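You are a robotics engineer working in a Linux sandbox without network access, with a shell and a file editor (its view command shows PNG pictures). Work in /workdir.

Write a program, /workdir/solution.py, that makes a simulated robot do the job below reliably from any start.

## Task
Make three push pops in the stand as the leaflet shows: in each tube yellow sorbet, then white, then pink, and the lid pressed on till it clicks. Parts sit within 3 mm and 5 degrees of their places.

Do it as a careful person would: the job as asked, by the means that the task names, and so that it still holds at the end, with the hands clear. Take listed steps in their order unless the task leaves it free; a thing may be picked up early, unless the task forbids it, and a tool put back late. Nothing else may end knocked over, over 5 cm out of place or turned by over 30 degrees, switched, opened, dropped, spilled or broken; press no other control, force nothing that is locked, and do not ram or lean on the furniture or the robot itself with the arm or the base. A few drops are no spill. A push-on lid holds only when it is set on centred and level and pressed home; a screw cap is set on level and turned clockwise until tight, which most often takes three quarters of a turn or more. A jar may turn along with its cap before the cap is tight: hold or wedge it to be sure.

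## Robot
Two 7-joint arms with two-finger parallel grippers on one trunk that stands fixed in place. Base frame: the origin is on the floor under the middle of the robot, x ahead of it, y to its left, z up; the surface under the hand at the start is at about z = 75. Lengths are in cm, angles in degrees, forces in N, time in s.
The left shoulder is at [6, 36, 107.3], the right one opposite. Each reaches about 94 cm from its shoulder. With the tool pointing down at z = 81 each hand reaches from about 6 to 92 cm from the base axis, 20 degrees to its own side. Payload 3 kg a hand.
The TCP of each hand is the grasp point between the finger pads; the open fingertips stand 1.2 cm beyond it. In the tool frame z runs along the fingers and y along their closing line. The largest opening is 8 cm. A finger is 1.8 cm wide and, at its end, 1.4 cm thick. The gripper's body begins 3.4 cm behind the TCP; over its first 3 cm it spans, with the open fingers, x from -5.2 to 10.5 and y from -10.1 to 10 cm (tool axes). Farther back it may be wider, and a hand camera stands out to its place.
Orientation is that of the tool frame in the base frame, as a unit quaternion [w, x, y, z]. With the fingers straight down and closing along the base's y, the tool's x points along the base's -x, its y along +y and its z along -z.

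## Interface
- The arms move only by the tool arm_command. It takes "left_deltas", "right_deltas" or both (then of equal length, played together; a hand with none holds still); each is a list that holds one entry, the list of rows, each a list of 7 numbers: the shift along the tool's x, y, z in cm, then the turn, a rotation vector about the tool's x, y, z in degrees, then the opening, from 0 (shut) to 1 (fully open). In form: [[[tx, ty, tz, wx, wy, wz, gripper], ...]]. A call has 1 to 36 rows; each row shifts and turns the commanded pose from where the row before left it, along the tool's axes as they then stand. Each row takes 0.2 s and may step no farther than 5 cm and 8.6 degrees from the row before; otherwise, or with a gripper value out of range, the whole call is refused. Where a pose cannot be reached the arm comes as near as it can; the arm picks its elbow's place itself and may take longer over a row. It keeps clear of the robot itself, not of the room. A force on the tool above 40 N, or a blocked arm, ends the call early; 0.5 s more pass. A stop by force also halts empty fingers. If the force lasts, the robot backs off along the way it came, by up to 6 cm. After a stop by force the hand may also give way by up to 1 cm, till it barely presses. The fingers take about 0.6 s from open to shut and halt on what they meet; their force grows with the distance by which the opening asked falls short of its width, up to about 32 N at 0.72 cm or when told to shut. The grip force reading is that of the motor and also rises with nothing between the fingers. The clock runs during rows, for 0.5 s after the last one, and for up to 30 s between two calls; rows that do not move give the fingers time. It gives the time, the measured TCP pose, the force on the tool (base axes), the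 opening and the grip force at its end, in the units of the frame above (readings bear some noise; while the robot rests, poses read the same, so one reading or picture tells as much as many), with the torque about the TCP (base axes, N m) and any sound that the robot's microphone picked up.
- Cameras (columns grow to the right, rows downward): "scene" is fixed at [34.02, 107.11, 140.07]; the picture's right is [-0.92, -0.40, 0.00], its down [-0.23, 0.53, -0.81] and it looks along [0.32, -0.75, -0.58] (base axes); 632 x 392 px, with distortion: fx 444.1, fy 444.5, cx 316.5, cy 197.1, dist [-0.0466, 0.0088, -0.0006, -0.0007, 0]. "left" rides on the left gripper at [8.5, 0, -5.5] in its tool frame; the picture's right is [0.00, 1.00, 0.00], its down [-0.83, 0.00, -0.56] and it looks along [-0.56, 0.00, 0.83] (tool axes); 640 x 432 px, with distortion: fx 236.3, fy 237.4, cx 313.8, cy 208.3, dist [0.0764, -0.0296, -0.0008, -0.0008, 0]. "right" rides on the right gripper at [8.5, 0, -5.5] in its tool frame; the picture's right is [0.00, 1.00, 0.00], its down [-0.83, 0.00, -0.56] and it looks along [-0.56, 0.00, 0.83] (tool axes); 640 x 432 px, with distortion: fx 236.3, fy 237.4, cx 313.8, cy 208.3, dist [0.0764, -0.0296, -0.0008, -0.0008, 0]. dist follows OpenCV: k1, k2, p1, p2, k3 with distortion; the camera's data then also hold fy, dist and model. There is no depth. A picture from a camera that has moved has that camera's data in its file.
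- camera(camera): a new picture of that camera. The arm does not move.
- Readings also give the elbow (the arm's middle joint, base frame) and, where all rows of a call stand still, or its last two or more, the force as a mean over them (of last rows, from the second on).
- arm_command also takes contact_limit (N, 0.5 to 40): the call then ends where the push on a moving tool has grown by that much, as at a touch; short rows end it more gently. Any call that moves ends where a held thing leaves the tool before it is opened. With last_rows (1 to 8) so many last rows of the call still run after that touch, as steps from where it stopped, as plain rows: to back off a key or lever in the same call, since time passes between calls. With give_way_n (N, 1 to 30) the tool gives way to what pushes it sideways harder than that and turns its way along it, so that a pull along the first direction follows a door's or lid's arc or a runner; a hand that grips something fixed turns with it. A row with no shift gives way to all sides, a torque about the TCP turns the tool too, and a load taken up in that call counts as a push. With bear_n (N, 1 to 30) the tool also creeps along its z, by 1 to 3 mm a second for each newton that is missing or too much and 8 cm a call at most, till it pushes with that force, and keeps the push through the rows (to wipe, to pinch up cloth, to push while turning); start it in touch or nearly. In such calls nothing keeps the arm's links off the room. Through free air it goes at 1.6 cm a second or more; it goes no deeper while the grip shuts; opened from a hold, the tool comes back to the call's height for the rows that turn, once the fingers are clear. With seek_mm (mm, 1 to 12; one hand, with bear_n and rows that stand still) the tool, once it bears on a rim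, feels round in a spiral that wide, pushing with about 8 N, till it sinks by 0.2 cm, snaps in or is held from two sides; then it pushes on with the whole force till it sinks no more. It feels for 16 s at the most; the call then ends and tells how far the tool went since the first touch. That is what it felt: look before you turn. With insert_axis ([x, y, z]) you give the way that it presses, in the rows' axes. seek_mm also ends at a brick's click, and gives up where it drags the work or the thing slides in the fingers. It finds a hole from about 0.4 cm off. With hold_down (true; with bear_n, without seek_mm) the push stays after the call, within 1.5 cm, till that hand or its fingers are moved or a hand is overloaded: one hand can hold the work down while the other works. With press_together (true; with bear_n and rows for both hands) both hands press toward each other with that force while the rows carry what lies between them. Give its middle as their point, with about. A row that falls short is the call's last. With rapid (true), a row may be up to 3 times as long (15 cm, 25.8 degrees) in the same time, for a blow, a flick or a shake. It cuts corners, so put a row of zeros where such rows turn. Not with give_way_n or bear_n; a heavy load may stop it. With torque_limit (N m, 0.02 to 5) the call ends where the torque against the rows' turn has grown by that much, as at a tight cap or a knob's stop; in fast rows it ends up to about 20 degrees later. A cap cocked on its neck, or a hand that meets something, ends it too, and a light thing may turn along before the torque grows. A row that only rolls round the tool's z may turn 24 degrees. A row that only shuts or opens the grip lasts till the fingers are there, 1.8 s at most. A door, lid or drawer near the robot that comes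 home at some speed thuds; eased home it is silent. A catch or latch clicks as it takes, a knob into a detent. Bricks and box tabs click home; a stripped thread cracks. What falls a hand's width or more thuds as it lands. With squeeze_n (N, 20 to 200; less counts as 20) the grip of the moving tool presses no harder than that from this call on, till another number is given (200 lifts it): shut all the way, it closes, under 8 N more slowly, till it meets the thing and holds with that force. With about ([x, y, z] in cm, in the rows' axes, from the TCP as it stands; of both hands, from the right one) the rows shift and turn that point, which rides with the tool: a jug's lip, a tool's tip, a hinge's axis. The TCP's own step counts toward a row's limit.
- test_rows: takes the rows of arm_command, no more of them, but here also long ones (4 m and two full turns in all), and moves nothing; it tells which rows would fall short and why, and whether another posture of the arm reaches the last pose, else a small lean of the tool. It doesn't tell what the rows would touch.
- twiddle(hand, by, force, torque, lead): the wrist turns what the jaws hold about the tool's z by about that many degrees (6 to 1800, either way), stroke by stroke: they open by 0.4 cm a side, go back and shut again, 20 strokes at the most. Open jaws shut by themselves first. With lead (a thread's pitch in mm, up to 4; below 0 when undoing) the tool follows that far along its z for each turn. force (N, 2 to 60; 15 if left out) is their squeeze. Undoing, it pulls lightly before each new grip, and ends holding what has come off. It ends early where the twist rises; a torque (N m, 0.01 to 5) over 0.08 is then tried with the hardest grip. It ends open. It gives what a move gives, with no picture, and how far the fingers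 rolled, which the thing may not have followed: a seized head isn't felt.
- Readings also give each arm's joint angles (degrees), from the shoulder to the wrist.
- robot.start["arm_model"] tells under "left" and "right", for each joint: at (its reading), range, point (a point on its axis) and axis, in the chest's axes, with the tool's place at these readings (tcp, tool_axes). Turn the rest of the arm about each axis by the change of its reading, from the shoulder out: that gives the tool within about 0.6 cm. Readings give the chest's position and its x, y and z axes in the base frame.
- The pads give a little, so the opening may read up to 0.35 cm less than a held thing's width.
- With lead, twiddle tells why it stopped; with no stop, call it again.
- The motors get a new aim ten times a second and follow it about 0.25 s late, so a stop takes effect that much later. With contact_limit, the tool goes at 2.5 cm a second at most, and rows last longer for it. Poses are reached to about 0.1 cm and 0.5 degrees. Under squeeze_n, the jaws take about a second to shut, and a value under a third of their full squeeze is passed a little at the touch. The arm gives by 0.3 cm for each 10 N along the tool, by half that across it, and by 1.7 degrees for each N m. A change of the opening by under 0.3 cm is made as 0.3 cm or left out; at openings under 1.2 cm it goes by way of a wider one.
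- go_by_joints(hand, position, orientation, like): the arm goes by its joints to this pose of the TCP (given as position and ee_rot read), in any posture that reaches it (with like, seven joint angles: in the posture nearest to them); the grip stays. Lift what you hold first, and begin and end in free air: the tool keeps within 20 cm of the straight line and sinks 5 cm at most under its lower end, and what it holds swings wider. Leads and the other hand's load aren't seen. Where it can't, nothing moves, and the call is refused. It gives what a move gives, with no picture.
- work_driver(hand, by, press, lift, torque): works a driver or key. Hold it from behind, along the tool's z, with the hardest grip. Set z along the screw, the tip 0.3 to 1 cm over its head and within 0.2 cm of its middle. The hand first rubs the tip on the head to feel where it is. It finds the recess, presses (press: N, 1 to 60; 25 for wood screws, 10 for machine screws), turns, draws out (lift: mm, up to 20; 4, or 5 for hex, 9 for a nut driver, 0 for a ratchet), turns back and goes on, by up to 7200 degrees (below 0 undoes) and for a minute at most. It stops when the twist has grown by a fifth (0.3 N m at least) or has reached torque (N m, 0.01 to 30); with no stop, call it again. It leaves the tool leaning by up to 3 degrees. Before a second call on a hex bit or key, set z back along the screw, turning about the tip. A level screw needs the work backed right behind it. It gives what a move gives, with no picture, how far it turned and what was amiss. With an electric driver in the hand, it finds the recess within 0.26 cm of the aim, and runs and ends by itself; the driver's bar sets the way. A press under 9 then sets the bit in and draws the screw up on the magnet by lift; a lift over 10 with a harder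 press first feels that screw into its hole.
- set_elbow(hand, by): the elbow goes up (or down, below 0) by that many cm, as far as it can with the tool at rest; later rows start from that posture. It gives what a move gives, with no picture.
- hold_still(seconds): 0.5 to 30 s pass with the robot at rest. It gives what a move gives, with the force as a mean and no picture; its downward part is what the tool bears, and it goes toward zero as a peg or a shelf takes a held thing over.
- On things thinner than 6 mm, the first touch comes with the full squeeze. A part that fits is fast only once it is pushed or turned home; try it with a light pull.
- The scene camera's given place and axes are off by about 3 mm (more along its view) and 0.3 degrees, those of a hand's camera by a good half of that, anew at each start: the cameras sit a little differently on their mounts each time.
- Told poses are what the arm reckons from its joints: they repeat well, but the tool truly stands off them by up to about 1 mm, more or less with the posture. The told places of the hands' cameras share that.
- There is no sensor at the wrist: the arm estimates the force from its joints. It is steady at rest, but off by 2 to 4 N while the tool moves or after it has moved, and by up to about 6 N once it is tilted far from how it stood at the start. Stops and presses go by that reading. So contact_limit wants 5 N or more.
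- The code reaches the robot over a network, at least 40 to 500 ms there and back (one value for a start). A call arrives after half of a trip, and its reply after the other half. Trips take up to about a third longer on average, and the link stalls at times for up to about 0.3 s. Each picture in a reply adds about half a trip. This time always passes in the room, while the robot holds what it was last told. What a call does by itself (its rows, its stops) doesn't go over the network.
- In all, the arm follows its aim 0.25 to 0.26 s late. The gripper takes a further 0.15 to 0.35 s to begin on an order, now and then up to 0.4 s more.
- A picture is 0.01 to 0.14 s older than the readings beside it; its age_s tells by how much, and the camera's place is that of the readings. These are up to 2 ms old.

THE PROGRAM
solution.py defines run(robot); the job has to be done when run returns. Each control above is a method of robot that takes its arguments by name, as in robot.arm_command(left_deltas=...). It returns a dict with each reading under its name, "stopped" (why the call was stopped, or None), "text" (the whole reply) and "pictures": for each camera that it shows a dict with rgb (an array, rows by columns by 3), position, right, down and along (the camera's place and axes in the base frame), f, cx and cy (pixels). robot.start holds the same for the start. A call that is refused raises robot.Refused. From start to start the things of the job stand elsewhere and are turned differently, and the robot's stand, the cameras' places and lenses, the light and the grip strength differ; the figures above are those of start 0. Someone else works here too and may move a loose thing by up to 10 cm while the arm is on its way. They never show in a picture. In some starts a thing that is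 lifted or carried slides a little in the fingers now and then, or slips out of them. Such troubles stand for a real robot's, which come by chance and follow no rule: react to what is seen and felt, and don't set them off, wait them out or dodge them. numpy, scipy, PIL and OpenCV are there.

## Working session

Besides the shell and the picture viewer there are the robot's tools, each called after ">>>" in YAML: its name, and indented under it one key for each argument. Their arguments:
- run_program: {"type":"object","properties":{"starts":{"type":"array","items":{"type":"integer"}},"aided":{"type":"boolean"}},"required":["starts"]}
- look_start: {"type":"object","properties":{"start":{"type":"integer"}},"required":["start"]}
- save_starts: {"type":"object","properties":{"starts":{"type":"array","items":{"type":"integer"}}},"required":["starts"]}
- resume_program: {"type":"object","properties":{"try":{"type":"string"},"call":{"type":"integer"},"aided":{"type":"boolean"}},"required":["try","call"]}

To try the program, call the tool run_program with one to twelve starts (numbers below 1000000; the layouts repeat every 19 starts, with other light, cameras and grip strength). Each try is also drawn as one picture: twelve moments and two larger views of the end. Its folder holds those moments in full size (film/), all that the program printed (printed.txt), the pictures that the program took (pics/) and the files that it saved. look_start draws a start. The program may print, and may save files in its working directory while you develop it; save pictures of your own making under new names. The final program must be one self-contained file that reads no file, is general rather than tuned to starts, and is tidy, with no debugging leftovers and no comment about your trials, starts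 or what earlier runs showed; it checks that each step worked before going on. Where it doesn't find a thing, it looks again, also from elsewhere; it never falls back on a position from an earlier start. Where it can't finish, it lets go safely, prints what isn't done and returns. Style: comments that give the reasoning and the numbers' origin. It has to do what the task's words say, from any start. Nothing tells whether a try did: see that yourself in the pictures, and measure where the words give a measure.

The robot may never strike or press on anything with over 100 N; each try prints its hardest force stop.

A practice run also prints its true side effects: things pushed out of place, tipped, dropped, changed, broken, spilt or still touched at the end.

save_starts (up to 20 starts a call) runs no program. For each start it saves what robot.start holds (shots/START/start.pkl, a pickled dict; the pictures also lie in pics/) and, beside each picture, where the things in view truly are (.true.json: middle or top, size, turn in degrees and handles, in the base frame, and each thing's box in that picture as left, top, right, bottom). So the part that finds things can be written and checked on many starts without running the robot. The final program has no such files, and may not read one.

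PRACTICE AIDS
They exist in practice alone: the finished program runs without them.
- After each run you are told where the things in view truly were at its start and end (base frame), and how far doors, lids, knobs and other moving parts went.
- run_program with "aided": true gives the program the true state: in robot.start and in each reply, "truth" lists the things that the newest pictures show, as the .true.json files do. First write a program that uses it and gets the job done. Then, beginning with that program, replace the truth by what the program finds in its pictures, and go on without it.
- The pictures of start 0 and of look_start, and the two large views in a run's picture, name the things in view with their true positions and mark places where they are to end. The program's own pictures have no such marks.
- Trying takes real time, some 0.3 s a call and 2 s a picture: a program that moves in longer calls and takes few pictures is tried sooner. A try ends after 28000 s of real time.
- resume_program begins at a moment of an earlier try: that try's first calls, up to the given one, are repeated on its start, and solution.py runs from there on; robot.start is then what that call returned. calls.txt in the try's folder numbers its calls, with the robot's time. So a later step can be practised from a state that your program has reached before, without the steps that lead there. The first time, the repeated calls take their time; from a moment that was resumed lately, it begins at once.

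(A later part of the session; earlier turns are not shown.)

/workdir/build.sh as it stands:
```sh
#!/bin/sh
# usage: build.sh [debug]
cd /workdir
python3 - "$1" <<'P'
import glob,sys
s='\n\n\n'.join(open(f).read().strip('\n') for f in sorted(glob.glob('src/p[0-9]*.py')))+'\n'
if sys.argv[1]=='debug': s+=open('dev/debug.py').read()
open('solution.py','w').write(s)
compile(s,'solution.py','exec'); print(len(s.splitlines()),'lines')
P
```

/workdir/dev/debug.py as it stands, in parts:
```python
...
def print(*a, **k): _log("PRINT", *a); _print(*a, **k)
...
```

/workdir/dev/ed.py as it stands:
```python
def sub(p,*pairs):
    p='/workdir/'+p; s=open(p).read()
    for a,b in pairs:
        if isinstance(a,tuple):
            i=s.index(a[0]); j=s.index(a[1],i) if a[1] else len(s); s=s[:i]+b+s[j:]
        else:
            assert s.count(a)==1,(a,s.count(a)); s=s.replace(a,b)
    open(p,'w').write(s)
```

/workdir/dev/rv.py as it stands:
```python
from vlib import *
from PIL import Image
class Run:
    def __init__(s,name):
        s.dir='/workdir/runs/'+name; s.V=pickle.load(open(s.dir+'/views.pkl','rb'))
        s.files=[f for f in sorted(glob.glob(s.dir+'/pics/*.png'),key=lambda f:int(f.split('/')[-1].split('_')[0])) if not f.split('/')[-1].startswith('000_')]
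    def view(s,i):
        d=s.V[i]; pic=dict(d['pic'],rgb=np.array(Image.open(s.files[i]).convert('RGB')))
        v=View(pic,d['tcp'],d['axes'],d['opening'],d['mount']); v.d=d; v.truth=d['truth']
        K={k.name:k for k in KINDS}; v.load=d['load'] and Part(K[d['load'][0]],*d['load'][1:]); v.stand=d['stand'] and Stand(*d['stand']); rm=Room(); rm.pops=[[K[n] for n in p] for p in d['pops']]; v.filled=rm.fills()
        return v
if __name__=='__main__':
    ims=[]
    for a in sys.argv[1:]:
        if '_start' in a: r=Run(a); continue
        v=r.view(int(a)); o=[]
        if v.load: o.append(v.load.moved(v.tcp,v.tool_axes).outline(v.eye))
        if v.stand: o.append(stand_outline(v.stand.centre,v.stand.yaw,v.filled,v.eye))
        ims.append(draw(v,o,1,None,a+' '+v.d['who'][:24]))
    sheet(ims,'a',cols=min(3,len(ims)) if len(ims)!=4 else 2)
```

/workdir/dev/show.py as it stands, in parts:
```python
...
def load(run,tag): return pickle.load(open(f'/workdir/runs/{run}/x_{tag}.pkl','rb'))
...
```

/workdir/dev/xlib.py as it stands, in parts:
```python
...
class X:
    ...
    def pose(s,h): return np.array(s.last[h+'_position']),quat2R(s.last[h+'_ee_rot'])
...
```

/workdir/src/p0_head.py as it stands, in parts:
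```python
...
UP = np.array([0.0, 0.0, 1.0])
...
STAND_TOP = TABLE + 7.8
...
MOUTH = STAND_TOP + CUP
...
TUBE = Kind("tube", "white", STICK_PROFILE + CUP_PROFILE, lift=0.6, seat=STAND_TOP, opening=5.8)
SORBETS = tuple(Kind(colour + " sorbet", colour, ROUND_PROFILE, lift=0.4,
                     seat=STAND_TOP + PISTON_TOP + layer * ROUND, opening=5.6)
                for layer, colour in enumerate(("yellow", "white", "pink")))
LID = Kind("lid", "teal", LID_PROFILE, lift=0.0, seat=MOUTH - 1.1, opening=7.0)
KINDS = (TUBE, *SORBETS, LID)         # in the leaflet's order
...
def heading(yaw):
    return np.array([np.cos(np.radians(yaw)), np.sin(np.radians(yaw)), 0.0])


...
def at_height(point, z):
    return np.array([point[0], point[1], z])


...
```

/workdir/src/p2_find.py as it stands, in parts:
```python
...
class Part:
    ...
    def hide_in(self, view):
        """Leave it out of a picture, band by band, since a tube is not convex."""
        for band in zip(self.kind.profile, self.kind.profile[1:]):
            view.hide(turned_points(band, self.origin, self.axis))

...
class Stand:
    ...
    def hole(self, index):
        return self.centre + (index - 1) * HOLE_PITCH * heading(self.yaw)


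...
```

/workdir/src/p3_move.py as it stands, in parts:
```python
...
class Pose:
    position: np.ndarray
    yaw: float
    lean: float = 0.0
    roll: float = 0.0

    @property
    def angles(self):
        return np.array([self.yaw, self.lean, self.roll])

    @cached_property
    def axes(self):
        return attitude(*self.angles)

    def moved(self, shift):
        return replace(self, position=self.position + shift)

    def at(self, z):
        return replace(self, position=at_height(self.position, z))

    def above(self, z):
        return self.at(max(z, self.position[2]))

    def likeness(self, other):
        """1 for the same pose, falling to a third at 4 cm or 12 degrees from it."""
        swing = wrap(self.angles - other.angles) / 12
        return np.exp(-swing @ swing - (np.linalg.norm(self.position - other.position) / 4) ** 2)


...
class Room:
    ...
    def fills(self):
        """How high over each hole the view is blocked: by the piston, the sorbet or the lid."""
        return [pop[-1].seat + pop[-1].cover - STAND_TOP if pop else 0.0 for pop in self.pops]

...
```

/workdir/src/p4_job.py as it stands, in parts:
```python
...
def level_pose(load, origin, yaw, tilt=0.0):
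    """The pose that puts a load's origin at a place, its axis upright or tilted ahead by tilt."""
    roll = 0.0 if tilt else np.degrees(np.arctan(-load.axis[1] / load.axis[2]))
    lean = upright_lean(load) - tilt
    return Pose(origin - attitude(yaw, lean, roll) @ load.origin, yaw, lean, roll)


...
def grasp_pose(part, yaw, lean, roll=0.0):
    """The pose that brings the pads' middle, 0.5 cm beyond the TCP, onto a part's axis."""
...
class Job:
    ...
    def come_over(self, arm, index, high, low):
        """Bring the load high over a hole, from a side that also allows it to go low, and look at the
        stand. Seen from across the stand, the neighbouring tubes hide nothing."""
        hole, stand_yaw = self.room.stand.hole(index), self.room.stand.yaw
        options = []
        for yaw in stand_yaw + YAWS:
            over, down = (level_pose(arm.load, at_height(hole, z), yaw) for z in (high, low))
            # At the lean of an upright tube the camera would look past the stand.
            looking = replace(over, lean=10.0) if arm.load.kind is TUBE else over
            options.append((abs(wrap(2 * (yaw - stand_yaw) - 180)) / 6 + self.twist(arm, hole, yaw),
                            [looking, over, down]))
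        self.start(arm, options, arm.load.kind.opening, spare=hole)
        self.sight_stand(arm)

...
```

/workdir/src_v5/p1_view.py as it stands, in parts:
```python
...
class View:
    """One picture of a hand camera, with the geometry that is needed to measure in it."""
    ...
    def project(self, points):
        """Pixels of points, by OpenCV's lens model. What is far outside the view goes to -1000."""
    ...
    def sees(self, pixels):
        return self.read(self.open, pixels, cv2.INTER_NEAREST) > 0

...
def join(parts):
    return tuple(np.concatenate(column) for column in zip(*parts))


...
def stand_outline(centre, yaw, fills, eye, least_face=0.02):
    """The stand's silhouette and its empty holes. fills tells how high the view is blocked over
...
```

```bash
cd /workdir; ls runs/036_start109/film; for s in 105 107; do echo "== $s"; grep -n "PRINT" -B7 runs/036_start$s/log.txt | cut -c1-210; done
```

```text
00_0s.png
01_25s.png
02_75s.png
03_100s.png
04_131s.png
05_166s.png
06_230s.png
07_290s.png
08_361s.png
09_450s.png
10_618s.png
11_686s.png
== 105
189- 348.2    sight white sorbet [70.94  4.87 75.37] d [-0.09  0.05  0.18] s 0.84 
190- 351.9   play feel<take<fetch 9 [70.92, 4.82, 80.0] F [-0.5, -1.0, 0.9] w 5.64 0.1  
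191- 351.9 LOOK 55 sight<take<fetch [70.92  4.82 80.01] yaw -45 lean -0 off [-0.02 -0.05 -0.01] j 34 51 -11 82 12 48 -26
192- 351.9    sight white sorbet [70.93  4.86 75.43] d [-0.01 -0.01  0.06] s 0.84 
193- 354.8   play feel<take<fetch 5 [70.93, 4.88, 77.61] F [0.0, -1.0, 0.2] w 5.64 0.1  
194- 355.8   play set_opening<close_to<close_on 1 [70.93, 4.9, 77.59] F [-1.6, -0.1, -0.5] w 4.17 5.0  
195- 357.3   play go<take<fetch 5 [70.94, 4.85, 84.62] F [-0.2, -1.2, -1.6] w 4.05 0.1 stopped in row 5 (left hand): the held thing left the tool;  
196: 357.3 PRINT white sorbet for place 1, attempt 1: the left arm stopped: stopped in row 5 (left hand): the held thing left the tool; the commanded pose is now the measured one
--
427- 687.0   play go<come_to_mouth<put_lid 1 [61.45, 27.74, 92.2] F [-0.3, -1.2, 0.8] w 5.25 37.4  
428- 692.1   play feel<press<put_lid 29 [61.5, 27.68, 90.88] F [-1.2, -3.0, 3.4] w 5.25 37.1 stopped in row 23 (left hand): the force on the tool changed snap
429- 692.9   play go<press<put_lid 1 [61.45, 27.77, 90.89] F [1.3, -1.3, 0.5] w 5.25 38.0  
430- 694.1   play set_opening<let_go<put 1 [61.43, 27.77, 90.89] F [-0.5, -3.3, -1.3] w 6.96 0.0  
431- 696.4 LOOK 123 rise<in_place<add [65.88 31.74 98.09] yaw 41 lean -1 off [-0.02  0.05 -0.11] j 7 15 -3 113 2 53 44
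432- 696.4    seated lid 0.17 
433- 698.4   play go<withdraw<clear_hands 1 [65.89, 31.74, 98.18] F [-0.9, -1.3, -1.2] w 6.96 0.0  
434: 700.3 PRINT cpu 81 pics 124
== 107
164- 373.0    sight yellow sorbet [ 54.24 -12.    75.38] d [0.05 0.06 0.19] s 0.90 
165- 377.3   play feel<take<fetch 9 [54.31, -12.06, 80.07] F [1.5, -0.5, -1.5] w 5.59 0.0  
166- 377.3 LOOK 48 sight<take<fetch [ 54.31 -12.05  80.09] yaw -45 lean 0 off [ 0.07 -0.05  0.06] j 11 54 40 93 -43 50 24
167- 377.3    sight yellow sorbet [ 54.25 -11.99  75.39] d [0.01 0.01 0.02] s 0.90 
168- 381.1   play feel<take<fetch 6 [54.23, -11.91, 77.56] F [1.1, -0.2, -1.5] w 5.59 0.1  
169- 382.4   play set_opening<close_to<close_on 1 [54.24, -11.91, 77.57] F [1.2, -0.2, -1.4] w 4.07 1.8  
170- 384.1   play go<take<fetch 5 [54.22, -11.95, 84.52] F [-0.1, -2.7, -0.8] w 3.96 0.0 stopped in row 5 (left hand): the held thing left the tool;  
171: 384.1 PRINT yellow sorbet for place 3, attempt 1: the left arm stopped: stopped in row 5 (left hand): the held thing left the tool; the commanded pose is now the measured one
--
199- 442.4    sight yellow sorbet [ 54.39 -11.59  75.32] d [0.03 0.05 0.15] s 0.84 
200- 446.6   play feel<take<fetch 9 [54.46, -11.58, 79.93] F [2.8, -0.6, -0.7] w 5.59 0.1  
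201- 446.6 LOOK 58 sight<take<fetch [ 54.46 -11.57  79.93] yaw -15 lean 0 off [ 0.07  0.02 -0.04] j 19 49 29 94 -31 45 47
202- 446.6    sight yellow sorbet [ 54.38 -11.57  75.37] d [-0.01  0.01  0.06] s 0.84 
203- 450.1   play feel<take<fetch 5 [54.36, -11.57, 77.55] F [1.3, -1.3, -0.6] w 5.59 0.1  
204- 452.0   play set_opening<close_to<close_on 1 [54.25, -11.59, 77.53] F [1.5, -1.5, -0.8] w 4.07 2.0  
205- 453.4   play go<take<fetch 5 [54.29, -11.58, 82.52] F [1.9, -0.8, 0.7] w 3.96 0.1 stopped in row 4 (left hand): the held thing left the tool;  
206: 453.4 PRINT yellow sorbet for place 3, attempt 2: the left arm stopped: stopped in row 4 (left hand): the held thing left the tool; the commanded pose is now the measured one
--
326- 654.8    sight pink sorbet [66.6   3.5  75.37] d [-0.09  0.06  0.18] s 0.91 
327- 659.1   play feel<take<fetch 9 [66.58, 3.5, 80.04] F [3.4, -2.3, 0.5] w 5.66 0.1  
328- 659.1 LOOK 96 sight<take<fetch [66.59  3.51 80.02] yaw -30 lean -0 off [-0.01  0.01  0.  ] j 8 48 24 92 -25 45 12
329- 659.1    sight pink sorbet [66.58  3.49 75.41] d [-0.03 -0.01  0.04] s 0.91 
330- 662.7   play feel<take<fetch 5 [66.55, 3.48, 77.55] F [2.7, -1.9, -0.8] w 5.66 0.1  
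331- 664.1   play set_opening<close_to<close_on 1 [66.57, 3.49, 77.56] F [2.8, -1.8, -0.7] w 4.03 1.7  
332- 665.6   play go<take<fetch 5 [66.57, 3.51, 83.6] F [2.5, -2.1, -0.1] w 3.96 0.0 stopped in row 5 (left hand): the held thing left the tool;  
333: 665.6 PRINT pink sorbet for place 1, attempt 1: the left arm stopped: stopped in row 5 (left hand): the held thing left the tool; the commanded pose is now the measured one
--
448- 864.7 === ADD lid 1
449- 869.9 LOOK 132 sight<take<fetch [70.24 13.2  83.68] yaw -15 lean 0 off [ 0.02 -0.07  0.15] j 9 41 12 96 -11 45 11
450- 869.9    sight lid [70.24 13.26 75.11] d [ 0.02 -0.01  0.09] s 0.92 
451- 874.4   play feel<take<fetch 10 [70.29, 13.22, 79.08] F [1.6, -1.5, -1.7] w 7.03 0.1  
452- 874.4 LOOK 133 sight<take<fetch [70.28 13.23 79.08] yaw -15 lean 0 off [ 0.04 -0.03 -0.03] j 10 46 11 94 -12 41 11
453- 874.4    sight lid [70.25 13.29 75.1 ] d [ 0.02  0.03 -0.02] s 0.92 
454- 878.0   play feel<take<fetch 5 [70.29, 13.3, 77.33] F [1.1, -0.9, -1.6] w 7.03 0.1 stopped in row 5 (left hand): the force on the tool changed  
455: 878.0 PRINT lid for place 2, attempt 1: the fingers met something on the way to the lid
--
508- 989.8   play go<come_to_mouth<put_lid 1 [49.72, 24.22, 91.96] F [0.9, -2.7, -1.5] w 5.22 25.9  
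509- 995.0   play feel<press<put_lid 29 [49.77, 24.21, 90.68] F [0.5, -1.8, 0.7] w 5.22 25.2 stopped in row 22 (left hand): the force on the tool changed snap
510- 996.8   play go<press<put_lid 1 [49.68, 24.28, 90.63] F [2.7, -2.1, -3.0] w 5.22 25.3  
511- 998.1   play set_opening<let_go<put 1 [49.69, 24.37, 90.63] F [1.5, -1.2, -2.6] w 7.03 0.1  
512-1001.1 LOOK 152 rise<in_place<add [55.43 22.76 98.05] yaw -15 lean -0 off [-0.1   0.06 -0.15] j 8 1 7 132 0 48 0
513-1001.1    seated lid 0.16 
514-1003.9   play go<withdraw<clear_hands 1 [55.43, 22.78, 98.2] F [0.9, -2.0, -0.3] w 7.03 0.1  
515:1006.1 PRINT cpu 116 pics 153
```

```bash
cd /workdir; grep -n "PRINT pink" -B9 -A3 runs/036_start101/log.txt | cut -c1-210
```

```text
338- 590.6 LOOK 99 sight<take<fetch [ 75.76 -16.24  80.32] yaw -30 lean 30 off [ 0.01  0.04 -0.  ] j 31 75 12 48 -24 29 20
339- 590.6    sight pink sorbet [ 76.02 -16.42  75.37] d [ 0.05 -0.02 -0.02] s 0.93 
340- 593.9   play feel<take<fetch 6 [75.82, -16.3, 77.76] F [0.3, 0.5, 0.5] w 5.58 0.1  
341- 595.1   play set_opening<close_to<close_on 1 [75.82, -16.31, 77.77] F [0.2, 0.5, 0.5] w 4.05 2.4  
342- 596.8 LOOK 100 sight_load<take<fetch [ 75.75 -16.26  84.8 ] yaw -30 lean 30 off [-0.05  0.04 -0.01] j 30 68 12 54 -24 30 20
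343- 596.8    held pink sorbet [ 1.02 -0.02  2.2 ] ax 29.9 d [ 0.01 -0.02  0.  ] s 0.95 
344- 601.3 LOOK 101 sight_load<sight_stand<come_over [65.51 17.47 96.16] yaw 12 lean 30 off [ 0.17 -0.06  0.05] j 33 14 -17 126 -38 17 64
345- 601.3    held pink sorbet [1.   0.01 2.19] ax 29.8 d [-0.01  0.01 -0.  ] s 0.89 
346- 601.3    stand [63.87 24.84] -77.3 s 0.00 []
347: 601.3 PRINT pink sorbet for place 3, attempt 1: the stand is not where it was
348- 603.8 LOOK 102 sight_load<take_stock<add [65.45 17.5  98.17] yaw 12 lean 30 off [-0.06  0.03 -0.03] j 33 12 -16 126 -36 20 62
349- 603.8    held pink sorbet [ 1.   -0.01  2.19] ax 29.8 d [-0.01 -0.01  0.  ] s 0.92 
350- 609.7 LOOK 103 look<survey<take_stock [ 43.88  75.03 105.8 ] yaw 20 lean -10 off [-0.14  0.03 -0.2 ] j -1 7 -45 112 1 71 -27
--
359- 629.4    stand [64.87 21.48] -77.3 s 0.28 []
360- 629.4    stand [64.07 24.93] -77.6 s 0.67 []
361- 629.4 SURVEY Stand(centre=array([64.07, 24.93, 82.8 ]), yaw=np.float64(-77.57123713324081), support=np.float64(0.6657869782288279)) Leaflet(foot=array([91.7 , 27.84, 75.  ]), yaw=np.float64(0.0)) mount [ 0
362- 629.4      pink sorbet [46.88 42.5  75.21] s 0.76
363- 629.4      lid [83.33 38.81 75.02] s 0.89
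364- 629.4      lid [80.5  28.76 75.  ] s 0.86
365- 629.4      lid [77.4  18.77 75.  ] s 0.83
366- 643.5 LOOK 109 sight_load<sight_stand<come_over [65.52 17.81 96.08] yaw -17 lean 30 off [ 0.04  0.12 -0.02] j 37 14 -18 130 22 7 -18
367- 643.5    held pink sorbet [ 1.03 -0.01  2.19] ax 30.3 d [ 0.02 -0.01  0.  ] s 0.30 
368: 643.5 PRINT pink sorbet for place 3, attempt 2: the pink sorbet has slipped out of the fingers
369- 651.2 LOOK 110 look<survey<take_stock [ 48.08  65.97 105.79] yaw -0 lean -10 off [ 0.06 -0.03 -0.21] j 17 0 -51 119 -5 70 -32
370- 654.6 LOOK 111 look<survey<take_stock [ 68.    65.98 105.88] yaw -0 lean -10 off [-0.02 -0.02 -0.12] j 3 40 -42 70 20 87 -36
371- 658.9 LOOK 112 look<survey<take_stock [ 67.99  33.95 105.93] yaw -0 lean -10 off [-0.03 -0.05 -0.07] j 35 24 -40 92 15 80 -8
```

```bash
cd /workdir/dev; python3 rv.py 036_start101 101 109; grep -n "LOOK 10[3-9]\|play\|LOOK 11[0-9]\|LOOK 12[0-9]" ../runs/036_start101/log.txt | sed -n '/LOOK 103/,$p' | head -40 | cut -c1-190
```

```text
350: 609.7 LOOK 103 look<survey<take_stock [ 43.88  75.03 105.8 ] yaw 20 lean -10 off [-0.14  0.03 -0.2 ] j -1 7 -45 112 1 71 -27
351: 613.1 LOOK 104 look<survey<take_stock [ 63.99  75.07 105.93] yaw 20 lean -10 off [-0.03  0.07 -0.07] j -11 42 -36 64 20 90 -23
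352: 617.4   play go<start<survey 10 [64.1, 43.19, 105.95] F [1.2, 0.2, 0.4] w 3.94 0.0 stopped in row 10 (left hand): the held thing left the tool; thud
353: 617.4 LOOK 105 look<survey<take_stock [ 64.11  43.19 105.94] yaw 20 lean -10 off [ 0.01  0.   -0.01] j 23 15 -34 102 10 76 6
354: 621.6 LOOK 106 look<survey<take_stock [ 64.08  10.96 105.98] yaw 20 lean -10 off [ 0.06 -0.04 -0.02] j 38 21 -19 92 13 77 35
355: 625.2 LOOK 107 look<survey<take_stock [ 44.01  11.1  105.99] yaw 20 lean -10 off [-0.01  0.1  -0.01] j 48 -12 -17 132 5 65 49
356: 629.4 LOOK 108 look<survey<take_stock [ 43.98  42.96 106.02] yaw 20 lean -10 off [-0.04 -0.04  0.02] j 29 -27 -37 141 -14 72 22
366: 643.5 LOOK 109 sight_load<sight_stand<come_over [65.52 17.81 96.08] yaw -17 lean 30 off [ 0.04  0.12 -0.02] j 37 14 -18 130 22 7 -18
369: 651.2 LOOK 110 look<survey<take_stock [ 48.08  65.97 105.79] yaw -0 lean -10 off [ 0.06 -0.03 -0.21] j 17 0 -51 119 -5 70 -32
370: 654.6 LOOK 111 look<survey<take_stock [ 68.    65.98 105.88] yaw -0 lean -10 off [-0.02 -0.02 -0.12] j 3 40 -42 70 20 87 -36
371: 658.9 LOOK 112 look<survey<take_stock [ 67.99  33.95 105.93] yaw -0 lean -10 off [-0.03 -0.05 -0.07] j 35 24 -40 92 15 80 -8
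372: 663.1 LOOK 113 look<survey<take_stock [ 67.97   2.06 105.97] yaw -0 lean -10 off [-0.05  0.06 -0.03] j 44 41 -28 63 21 90 19
373: 666.5 LOOK 114 look<survey<take_stock [ 48.03   1.95 105.92] yaw 0 lean -10 off [ 0.01 -0.05 -0.08] j 66 4 -29 114 8 70 33
374: 670.8 LOOK 115 look<survey<take_stock [ 48.05  34.04 105.93] yaw 0 lean -10 off [ 0.03  0.04 -0.07] j 50 -22 -45 135 -14 72 15
384: 684.6 LOOK 116 rise<in_place<add [71.73 17.69 98.21] yaw -0 lean -0 off [-0.01  0.01  0.01] j 47 34 -39 92 24 63 2
386: 687.6   play set_opening<take<fetch 1 [71.73, 17.69, 98.2] F [1.6, -0.1, 0.9] w 5.58 0.0  
387: 691.3 LOOK 117 sight<take<fetch [47.2  42.62 84.27] yaw 15 lean -0 off [ 0.   -0.01  0.03] j 47 10 -52 152 22 23 -10
389: 695.4   play feel<take<fetch 10 [47.24, 42.54, 79.69] F [0.2, -0.4, 2.4] w 5.58 0.0  
390: 695.4 LOOK 118 sight<take<fetch [47.23 42.5  79.7 ] yaw 15 lean 0 off [ 0.03 -0.03  0.05] j 35 20 -36 150 40 18 -23
392: 698.7   play feel<take<fetch 6 [47.19, 42.57, 77.14] F [0.9, -0.1, 2.6] w 5.58 0.0  
393: 699.8   play set_opening<close_to<close_on 1 [47.18, 42.57, 77.15] F [1.0, -0.1, 2.4] w 4.05 2.8  
394: 701.5 LOOK 119 sight_load<take<fetch [47.19 42.56 84.14] yaw 15 lean -0 off [ 0.04  0.04 -0.02] j 46 10 -51 152 21 23 -9
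396: 706.8 LOOK 120 sight_load<sight_stand<come_over [65.67 17.77 96.  ] yaw 13 lean -0 off [-0.12  0.08  0.17] j 56 26 -44 108 23 54 15
399: 710.2 LOOK 121 sight_load<sight_stand<come_to_mouth [65.64 17.5  92.84] yaw 13 lean -0 off [ 0.02 -0.05 -0.1 ] j 55 30 -42 108 25 52 14
402: 712.6   play go<come_to_mouth<put_round 1 [65.58, 17.56, 92.71] F [1.7, -0.5, 2.0] w 4.05 2.8  
403: 714.0   play feel<put_round<put 4 [65.56, 17.52, 91.53] F [1.3, 0.5, 1.1] w 4.05 3.1  
404: 714.0 LOOK 122 sight_load<put_round<put [65.57 17.51 91.56] yaw 13 lean -0 off [-0.02 -0.06  0.05] j 54 30 -40 109 26 50 13
406: 717.1   play set_opening<let_go<put 1 [65.57, 17.51, 91.55] F [1.2, 0.5, 1.5] w 5.64 0.1  
407: 719.6 LOOK 123 rise<in_place<add [71.45 18.88 98.18] yaw 13 lean -0 off [ 0.01  0.01 -0.02] j 49 34 -42 93 25 63 12
411: 728.1   play set_opening<take<fetch 1 [47.95, 35.9, 107.36] F [1.4, -0.1, 1.9] w 7.04 0.1  
412: 734.4 LOOK 124 sight<take<fetch [77.48 18.95 83.66] yaw -150 lean 10 off [ 0.05  0.15 -0.05] j 2 56 15 67 -6 66 -135
414: 738.3   play feel<take<fetch 9 [77.58, 18.8, 79.15] F [-0.2, 2.5, 1.5] w 7.04 0.0  
415: 738.3 LOOK 125 sight<take<fetch [77.58 18.82 79.15] yaw -150 lean 10 off [ 0.02 -0.01 -0.07] j 3 61 15 65 -7 63 -136
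417: 741.4   play feel<take<fetch 5 [77.58, 18.78, 76.75] F [1.2, 0.6, 2.3] w 7.04 0.0  
418: 743.2   play set_opening<close_to<close_on 1 [77.56, 18.76, 76.73] F [0.5, 0.7, 2.2] w 5.2 32.4  
419: 744.8 LOOK 126 sight_load<take<fetch [77.59 18.79 83.77] yaw -150 lean 10 off [ 0.03 -0.02  0.08] j 2 56 16 67 -7 66 -135
421: 752.1 LOOK 127 sight_load<sight_stand<come_over [62.18 32.1  95.34] yaw -17 lean 10 off [-0.05 -0.07 -0.04] j 6 8 -2 131 4 32 -17
424: 755.1 LOOK 128 sight_load<sight_stand<come_to_mouth [62.18 32.22 92.45] yaw -17 lean 10 off [ 0.01 -0.04 -0.01] j 6 11 -2 131 5 28 -18
427: 757.4   play go<come_to_mouth<put_lid 1 [62.19, 32.21, 92.14] F [1.1, 0.1, 1.7] w 5.2 31.6  
428: 763.0   play feel<press<put_lid 29 [62.24, 32.25, 90.85] F [2.5, 0.4, 4.6] w 5.2 32.1 stopped in row 24 (left hand): the force on the tool changed snap
```

View /workdir/view/a.png

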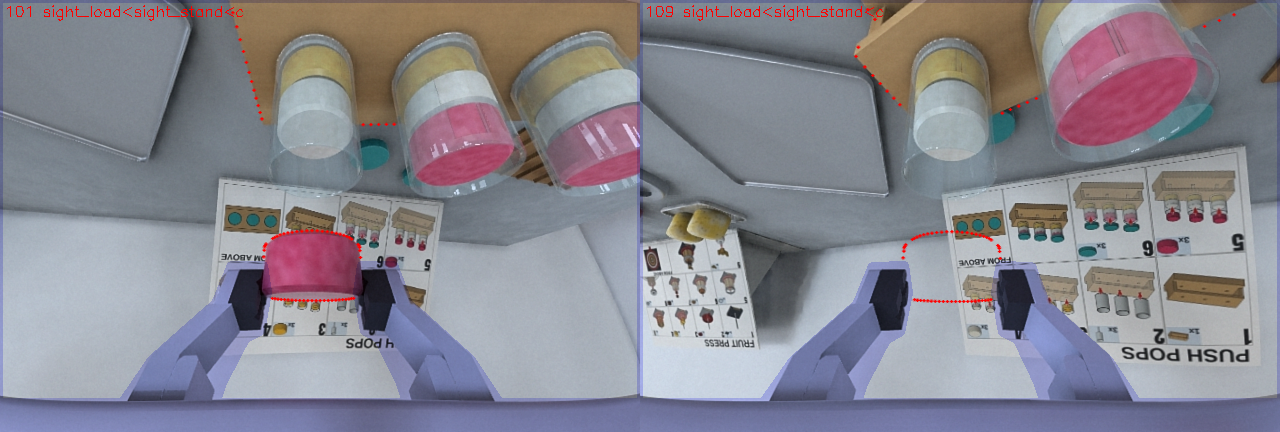

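```bash
cd /workdir; ./build.sh >/dev/null; cd dev; cat > m6.py <<'P'
from rv import *
r=Run('036_start101'); v0=r.view(101); d=v0.d
def view_at(pose,opening):
    pic=dict(v0.picture)
    R=pose.axes@v0.tool_axes.T
    for k in('right','down','along'): pic[k]=R@np.array(v0.picture[k])
    pic['position']=pose.position+R@(np.array(v0.picture['position'])-v0.tcp)
    return View(pic,pose.position,pose.axes,opening,v0.d['mount'])
st=Stand(np.array([60,30,STAND_TOP]),90.)
for kind in (SORBETS[2],LID):
  for lean in (10,20,25,30):
    for index in (0,1,2):
        rm=Room(); k=KINDS.index(kind); rm.pops=[list(KINDS[:k+(i<index)]) for i in range(3)]
        g=grasp_pose(Part(kind,np.array([0,0,75.]),UP),0.,lean); load=Part(kind,np.array([0,0,75.]),UP).moved(-g.position).moved(0.,g.axes.T)
        out=[]
        for yaw in (-45,-30,-15,0,15,30,45):
            s=''
            for z in (3.5,0.6):
                p=level_pose(load,at_height(st.hole(index),MOUTH+z),yaw); v=view_at(p,2*kind.radius); load.moved(p.position,p.axes).hide_in(v)
                o=stand_outline(st.centre,st.yaw,rm.fills(),v.eye,least_face=0.0); long=np.abs(o[1]@heading(st.yaw))>.7; se=v.sees(v.project(o[0]))&o[2]
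                s+='%2d/%-2d '%((se&long).sum(),(se&~long).sum())
            out.append(s)
        print(kind.name[:4],lean,index,'| '.join(out))
P
python3 m6.py
```

```text
pink 10 0 39/14 40/15 | 42/16 41/16 | 55/22 58/19 | 74/36 71/36 | 72/36 69/37 | 73/48 69/48 | 75/47 69/48 
pink 10 1 64/18 59/16 | 66/20 67/21 | 71/27 72/27 | 74/32 74/32 | 71/27 72/27 | 66/19 66/20 | 63/14 59/16 
pink 10 2 73/47 69/48 | 71/48 69/48 | 70/36 69/37 | 71/36 70/33 | 51/20 55/19 | 39/16 39/16 | 36/14 36/15 
pink 20 0 23/15 27/15 | 20/16 25/16 | 24/17 27/20 | 40/27 38/24 | 58/30 61/31 | 63/45 64/45 | 68/42 67/44 
pink 20 1 47/14 47/14 | 45/16 48/18 | 43/21 52/22 | 41/20 41/22 | 43/21 52/22 | 46/16 48/18 | 47/13 48/15 
pink 20 2 68/42 67/44 | 63/44 64/45 | 56/30 61/31 | 38/24 36/20 | 20/18 26/20 | 19/16 26/16 | 20/15 27/15 
pink 25 0 13/15 18/15 | 16/13 19/16 | 16/14 21/15 | 39/18 36/19 | 44/27 51/29 | 56/39 59/43 | 63/36 63/41 
pink 25 1 40/14 42/13 | 36/14 40/17 | 29/17 38/21 | 41/16 41/20 | 29/18 38/21 | 35/14 40/16 | 39/14 42/14 
pink 25 2 63/36 63/41 | 56/39 59/43 | 44/27 51/29 | 38/16 34/17 | 15/14 21/15 | 15/13 18/16 | 13/15 19/15 
pink 30 0 11/12 13/15 | 12/10 17/12 |  9/12 17/14 |  6/12 34/15 | 30/25 42/27 | 46/34 53/39 | 56/30 60/36 
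pink 30 1 31/14 36/13 | 25/14 32/16 | 22/13 31/17 |  8/12 41/16 | 22/13 31/18 | 25/14 32/15 | 32/14 36/13 
pink 30 2 56/30 60/36 | 46/34 53/39 | 30/25 41/26 |  5/12 32/15 |  9/12 17/14 | 11/11 16/13 | 10/12 13/15 
lid 10 0 36/14 38/15 | 39/16 41/16 | 52/22 57/19 | 70/36 70/34 | 69/36 69/37 | 68/48 67/48 | 69/47 69/48 
lid 10 1 58/15 58/16 | 62/20 64/21 | 70/27 71/27 | 74/32 74/32 | 70/27 71/27 | 62/19 64/20 | 59/15 59/16 
lid 10 2 69/47 69/48 | 67/48 67/48 | 69/36 69/37 | 70/36 70/32 | 52/19 55/19 | 39/16 41/16 | 36/14 39/15 
lid 20 0 21/15 27/15 | 21/16 26/16 | 23/18 28/20 | 38/26 37/24 | 57/30 62/32 | 61/44 63/46 | 65/43 67/45 
lid 20 1 45/13 48/15 | 43/17 50/18 | 44/21 53/23 | 41/22 41/22 | 45/21 54/22 | 43/16 49/18 | 45/13 48/14 
lid 20 2 65/43 67/45 | 61/45 63/45 | 57/30 62/32 | 37/23 35/20 | 22/19 29/20 | 21/16 26/16 | 22/15 27/15 
lid 25 0 13/15 20/15 | 16/14 19/16 | 16/15 23/16 | 38/19 35/18 | 46/27 53/31 | 55/40 58/44 | 61/38 64/41 
lid 25 1 38/13 43/14 | 34/15 41/17 | 31/19 41/22 | 41/17 41/20 | 31/20 41/21 | 35/15 41/18 | 38/14 43/13 
lid 25 2 61/38 64/41 | 55/41 58/43 | 45/27 52/31 | 37/18 34/17 | 15/15 22/16 | 16/15 19/17 | 15/15 20/15 
lid 30 0 10/13 14/15 | 13/11 18/14 | 11/12 19/14 |  8/13 33/15 | 32/25 43/29 | 46/35 54/41 | 55/31 60/37 
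lid 30 1 32/14 38/13 | 26/14 34/17 | 24/13 33/19 |  8/14 41/16 | 24/13 32/19 | 26/14 34/17 | 32/14 38/14 
lid 30 2 55/31 60/37 | 46/36 54/41 | 32/25 43/27 |  5/13 32/16 | 10/12 19/14 | 12/11 17/14 | 10/13 14/15 
```

```bash
cd /workdir/dev; python3 - <<'P'
from ed import sub
sub('src/p4_job.py',
('''            # At the lean of an upright tube the camera would look past the stand.
            looking = replace(over, lean=10.0) if arm.load.kind is TUBE else over
''','''            looking = replace(over, lean=min(over.lean, 10.0))  # with more it would look past the stand
'''))
P
cat > ends.py <<'P'
"""ends.py RUN: the last scene frame of each start, cut out round the stand"""
import sys,glob,json,pickle,numpy as np
from PIL import Image,ImageDraw
D=sorted(glob.glob(f'/workdir/runs/{sys.argv[1]}_start*')); ims=[]
for d in D:
    n=int(d.split('start')[-1])%19; f=sorted(glob.glob(d+'/film/*.png'))[-1]; im=Image.open(f).convert('RGB'); ims.append((d,im))
print(ims[0][1].size, Image.open(D[0]+'/film.png').size)
P
python3 ends.py 036
```

```text
(640, 400) (1280, 1000)
```

View /workdir/runs/036_start109/film.png

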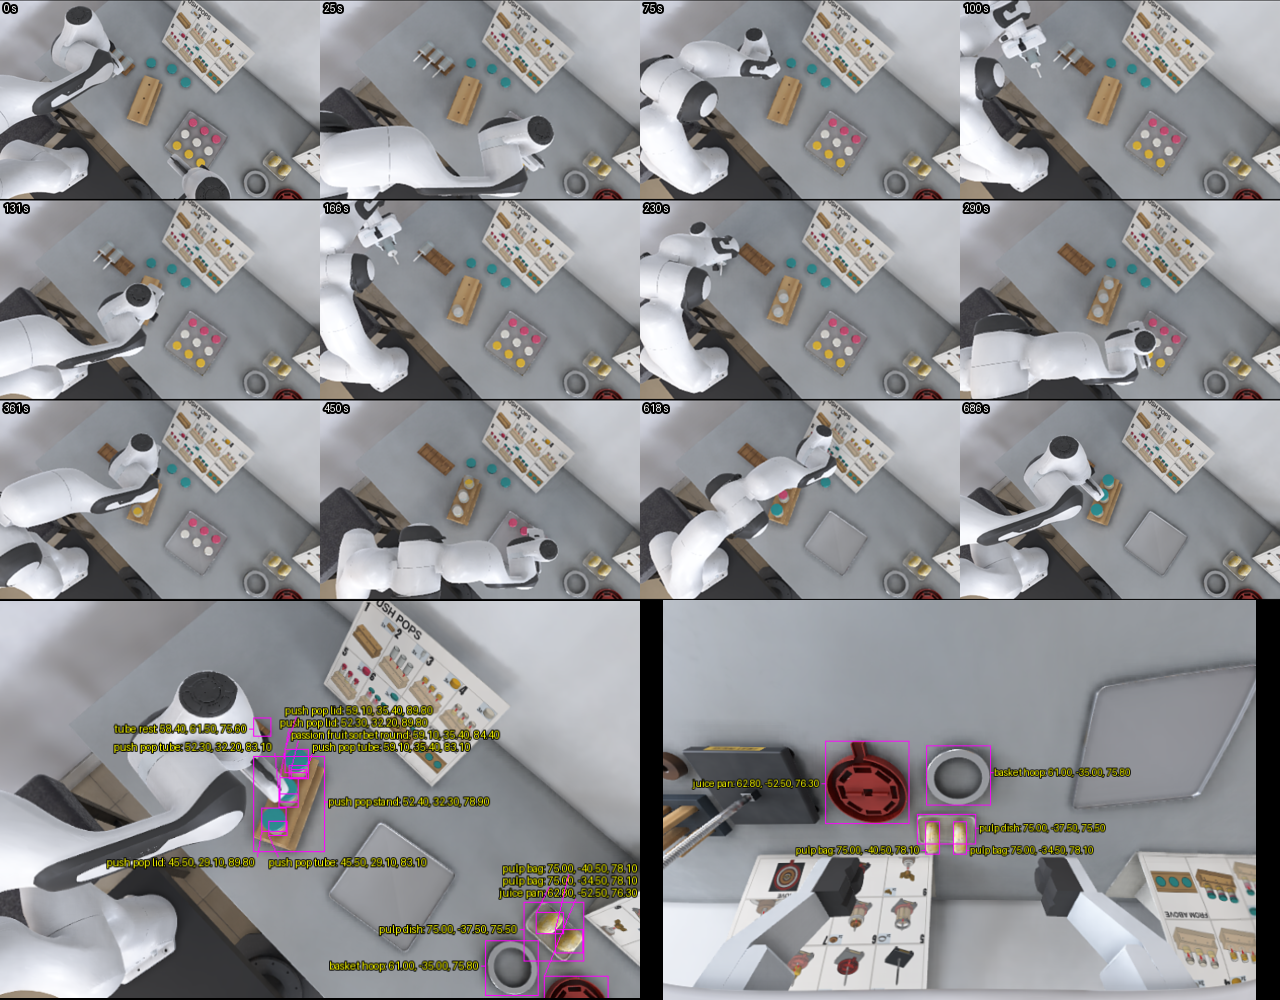

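```bash
cd /workdir/dev; cat > ends.py <<'P'
"""ends.py RUN: for each start the hand's side view before the last lid"""
import sys,glob
from PIL import Image,ImageDraw
D=sorted(glob.glob(f'/workdir/runs/{sys.argv[1]}_start*')); W=Image.new('RGB',(4*400,((len(D)+3)//4)*190))
for i,d in enumerate(D):
    F=sorted(glob.glob(d+'/pics/*_left.png'),key=lambda f:int(f.split('/')[-1].split('_')[0]))
    im=Image.open(F[-3]).convert('RGB').crop((0,0,640,304)).resize((400,190),Image.LANCZOS); ImageDraw.Draw(im).text((4,176),d.split('start')[-1],fill=(255,0,0))
    W.paste(im,(400*(i%4),190*(i//4)))
W.save('/workdir/view/a.png')
P
python3 ends.py 036; for f in ../runs/036_*/log.txt; do echo -n "$(grep -c 'press<.*snap' $f) "; done
```

```text
3 3 3 3 3 3 3 3 3 3 
```

View /workdir/view/a.png

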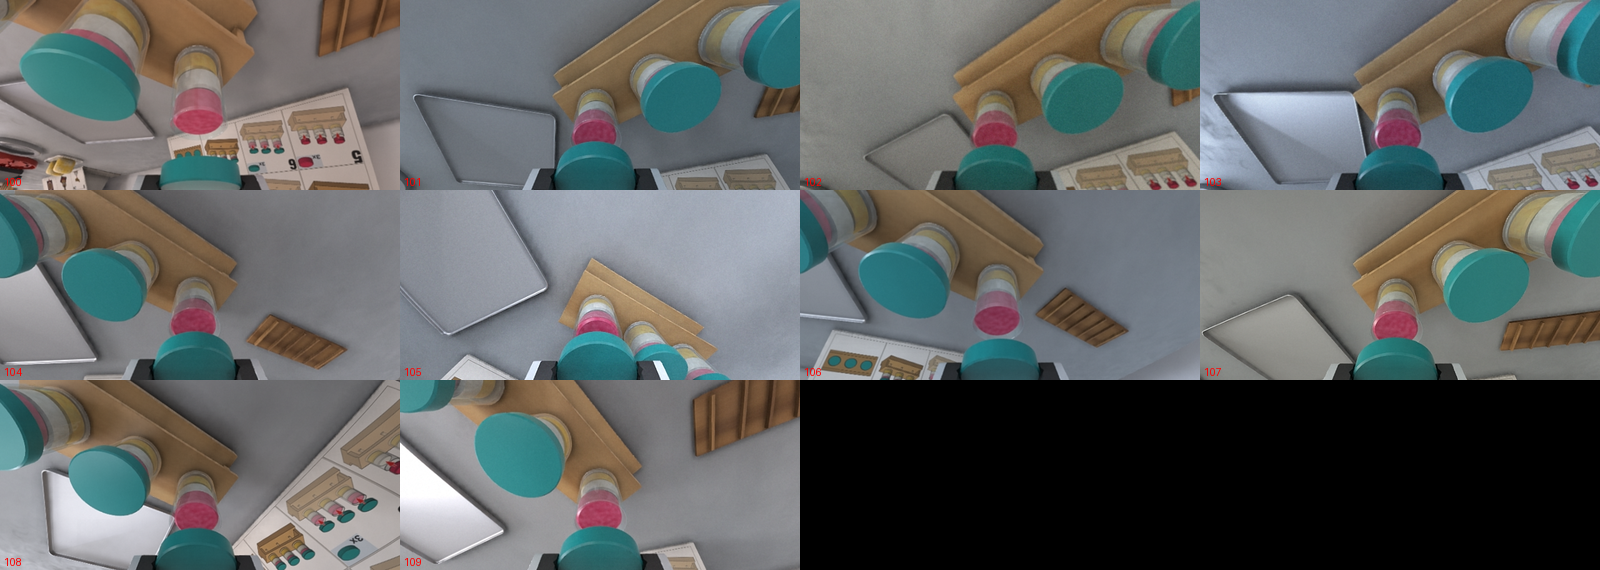

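```bash
cd /workdir; ./build.sh debug
```

```text
1706 lines
```

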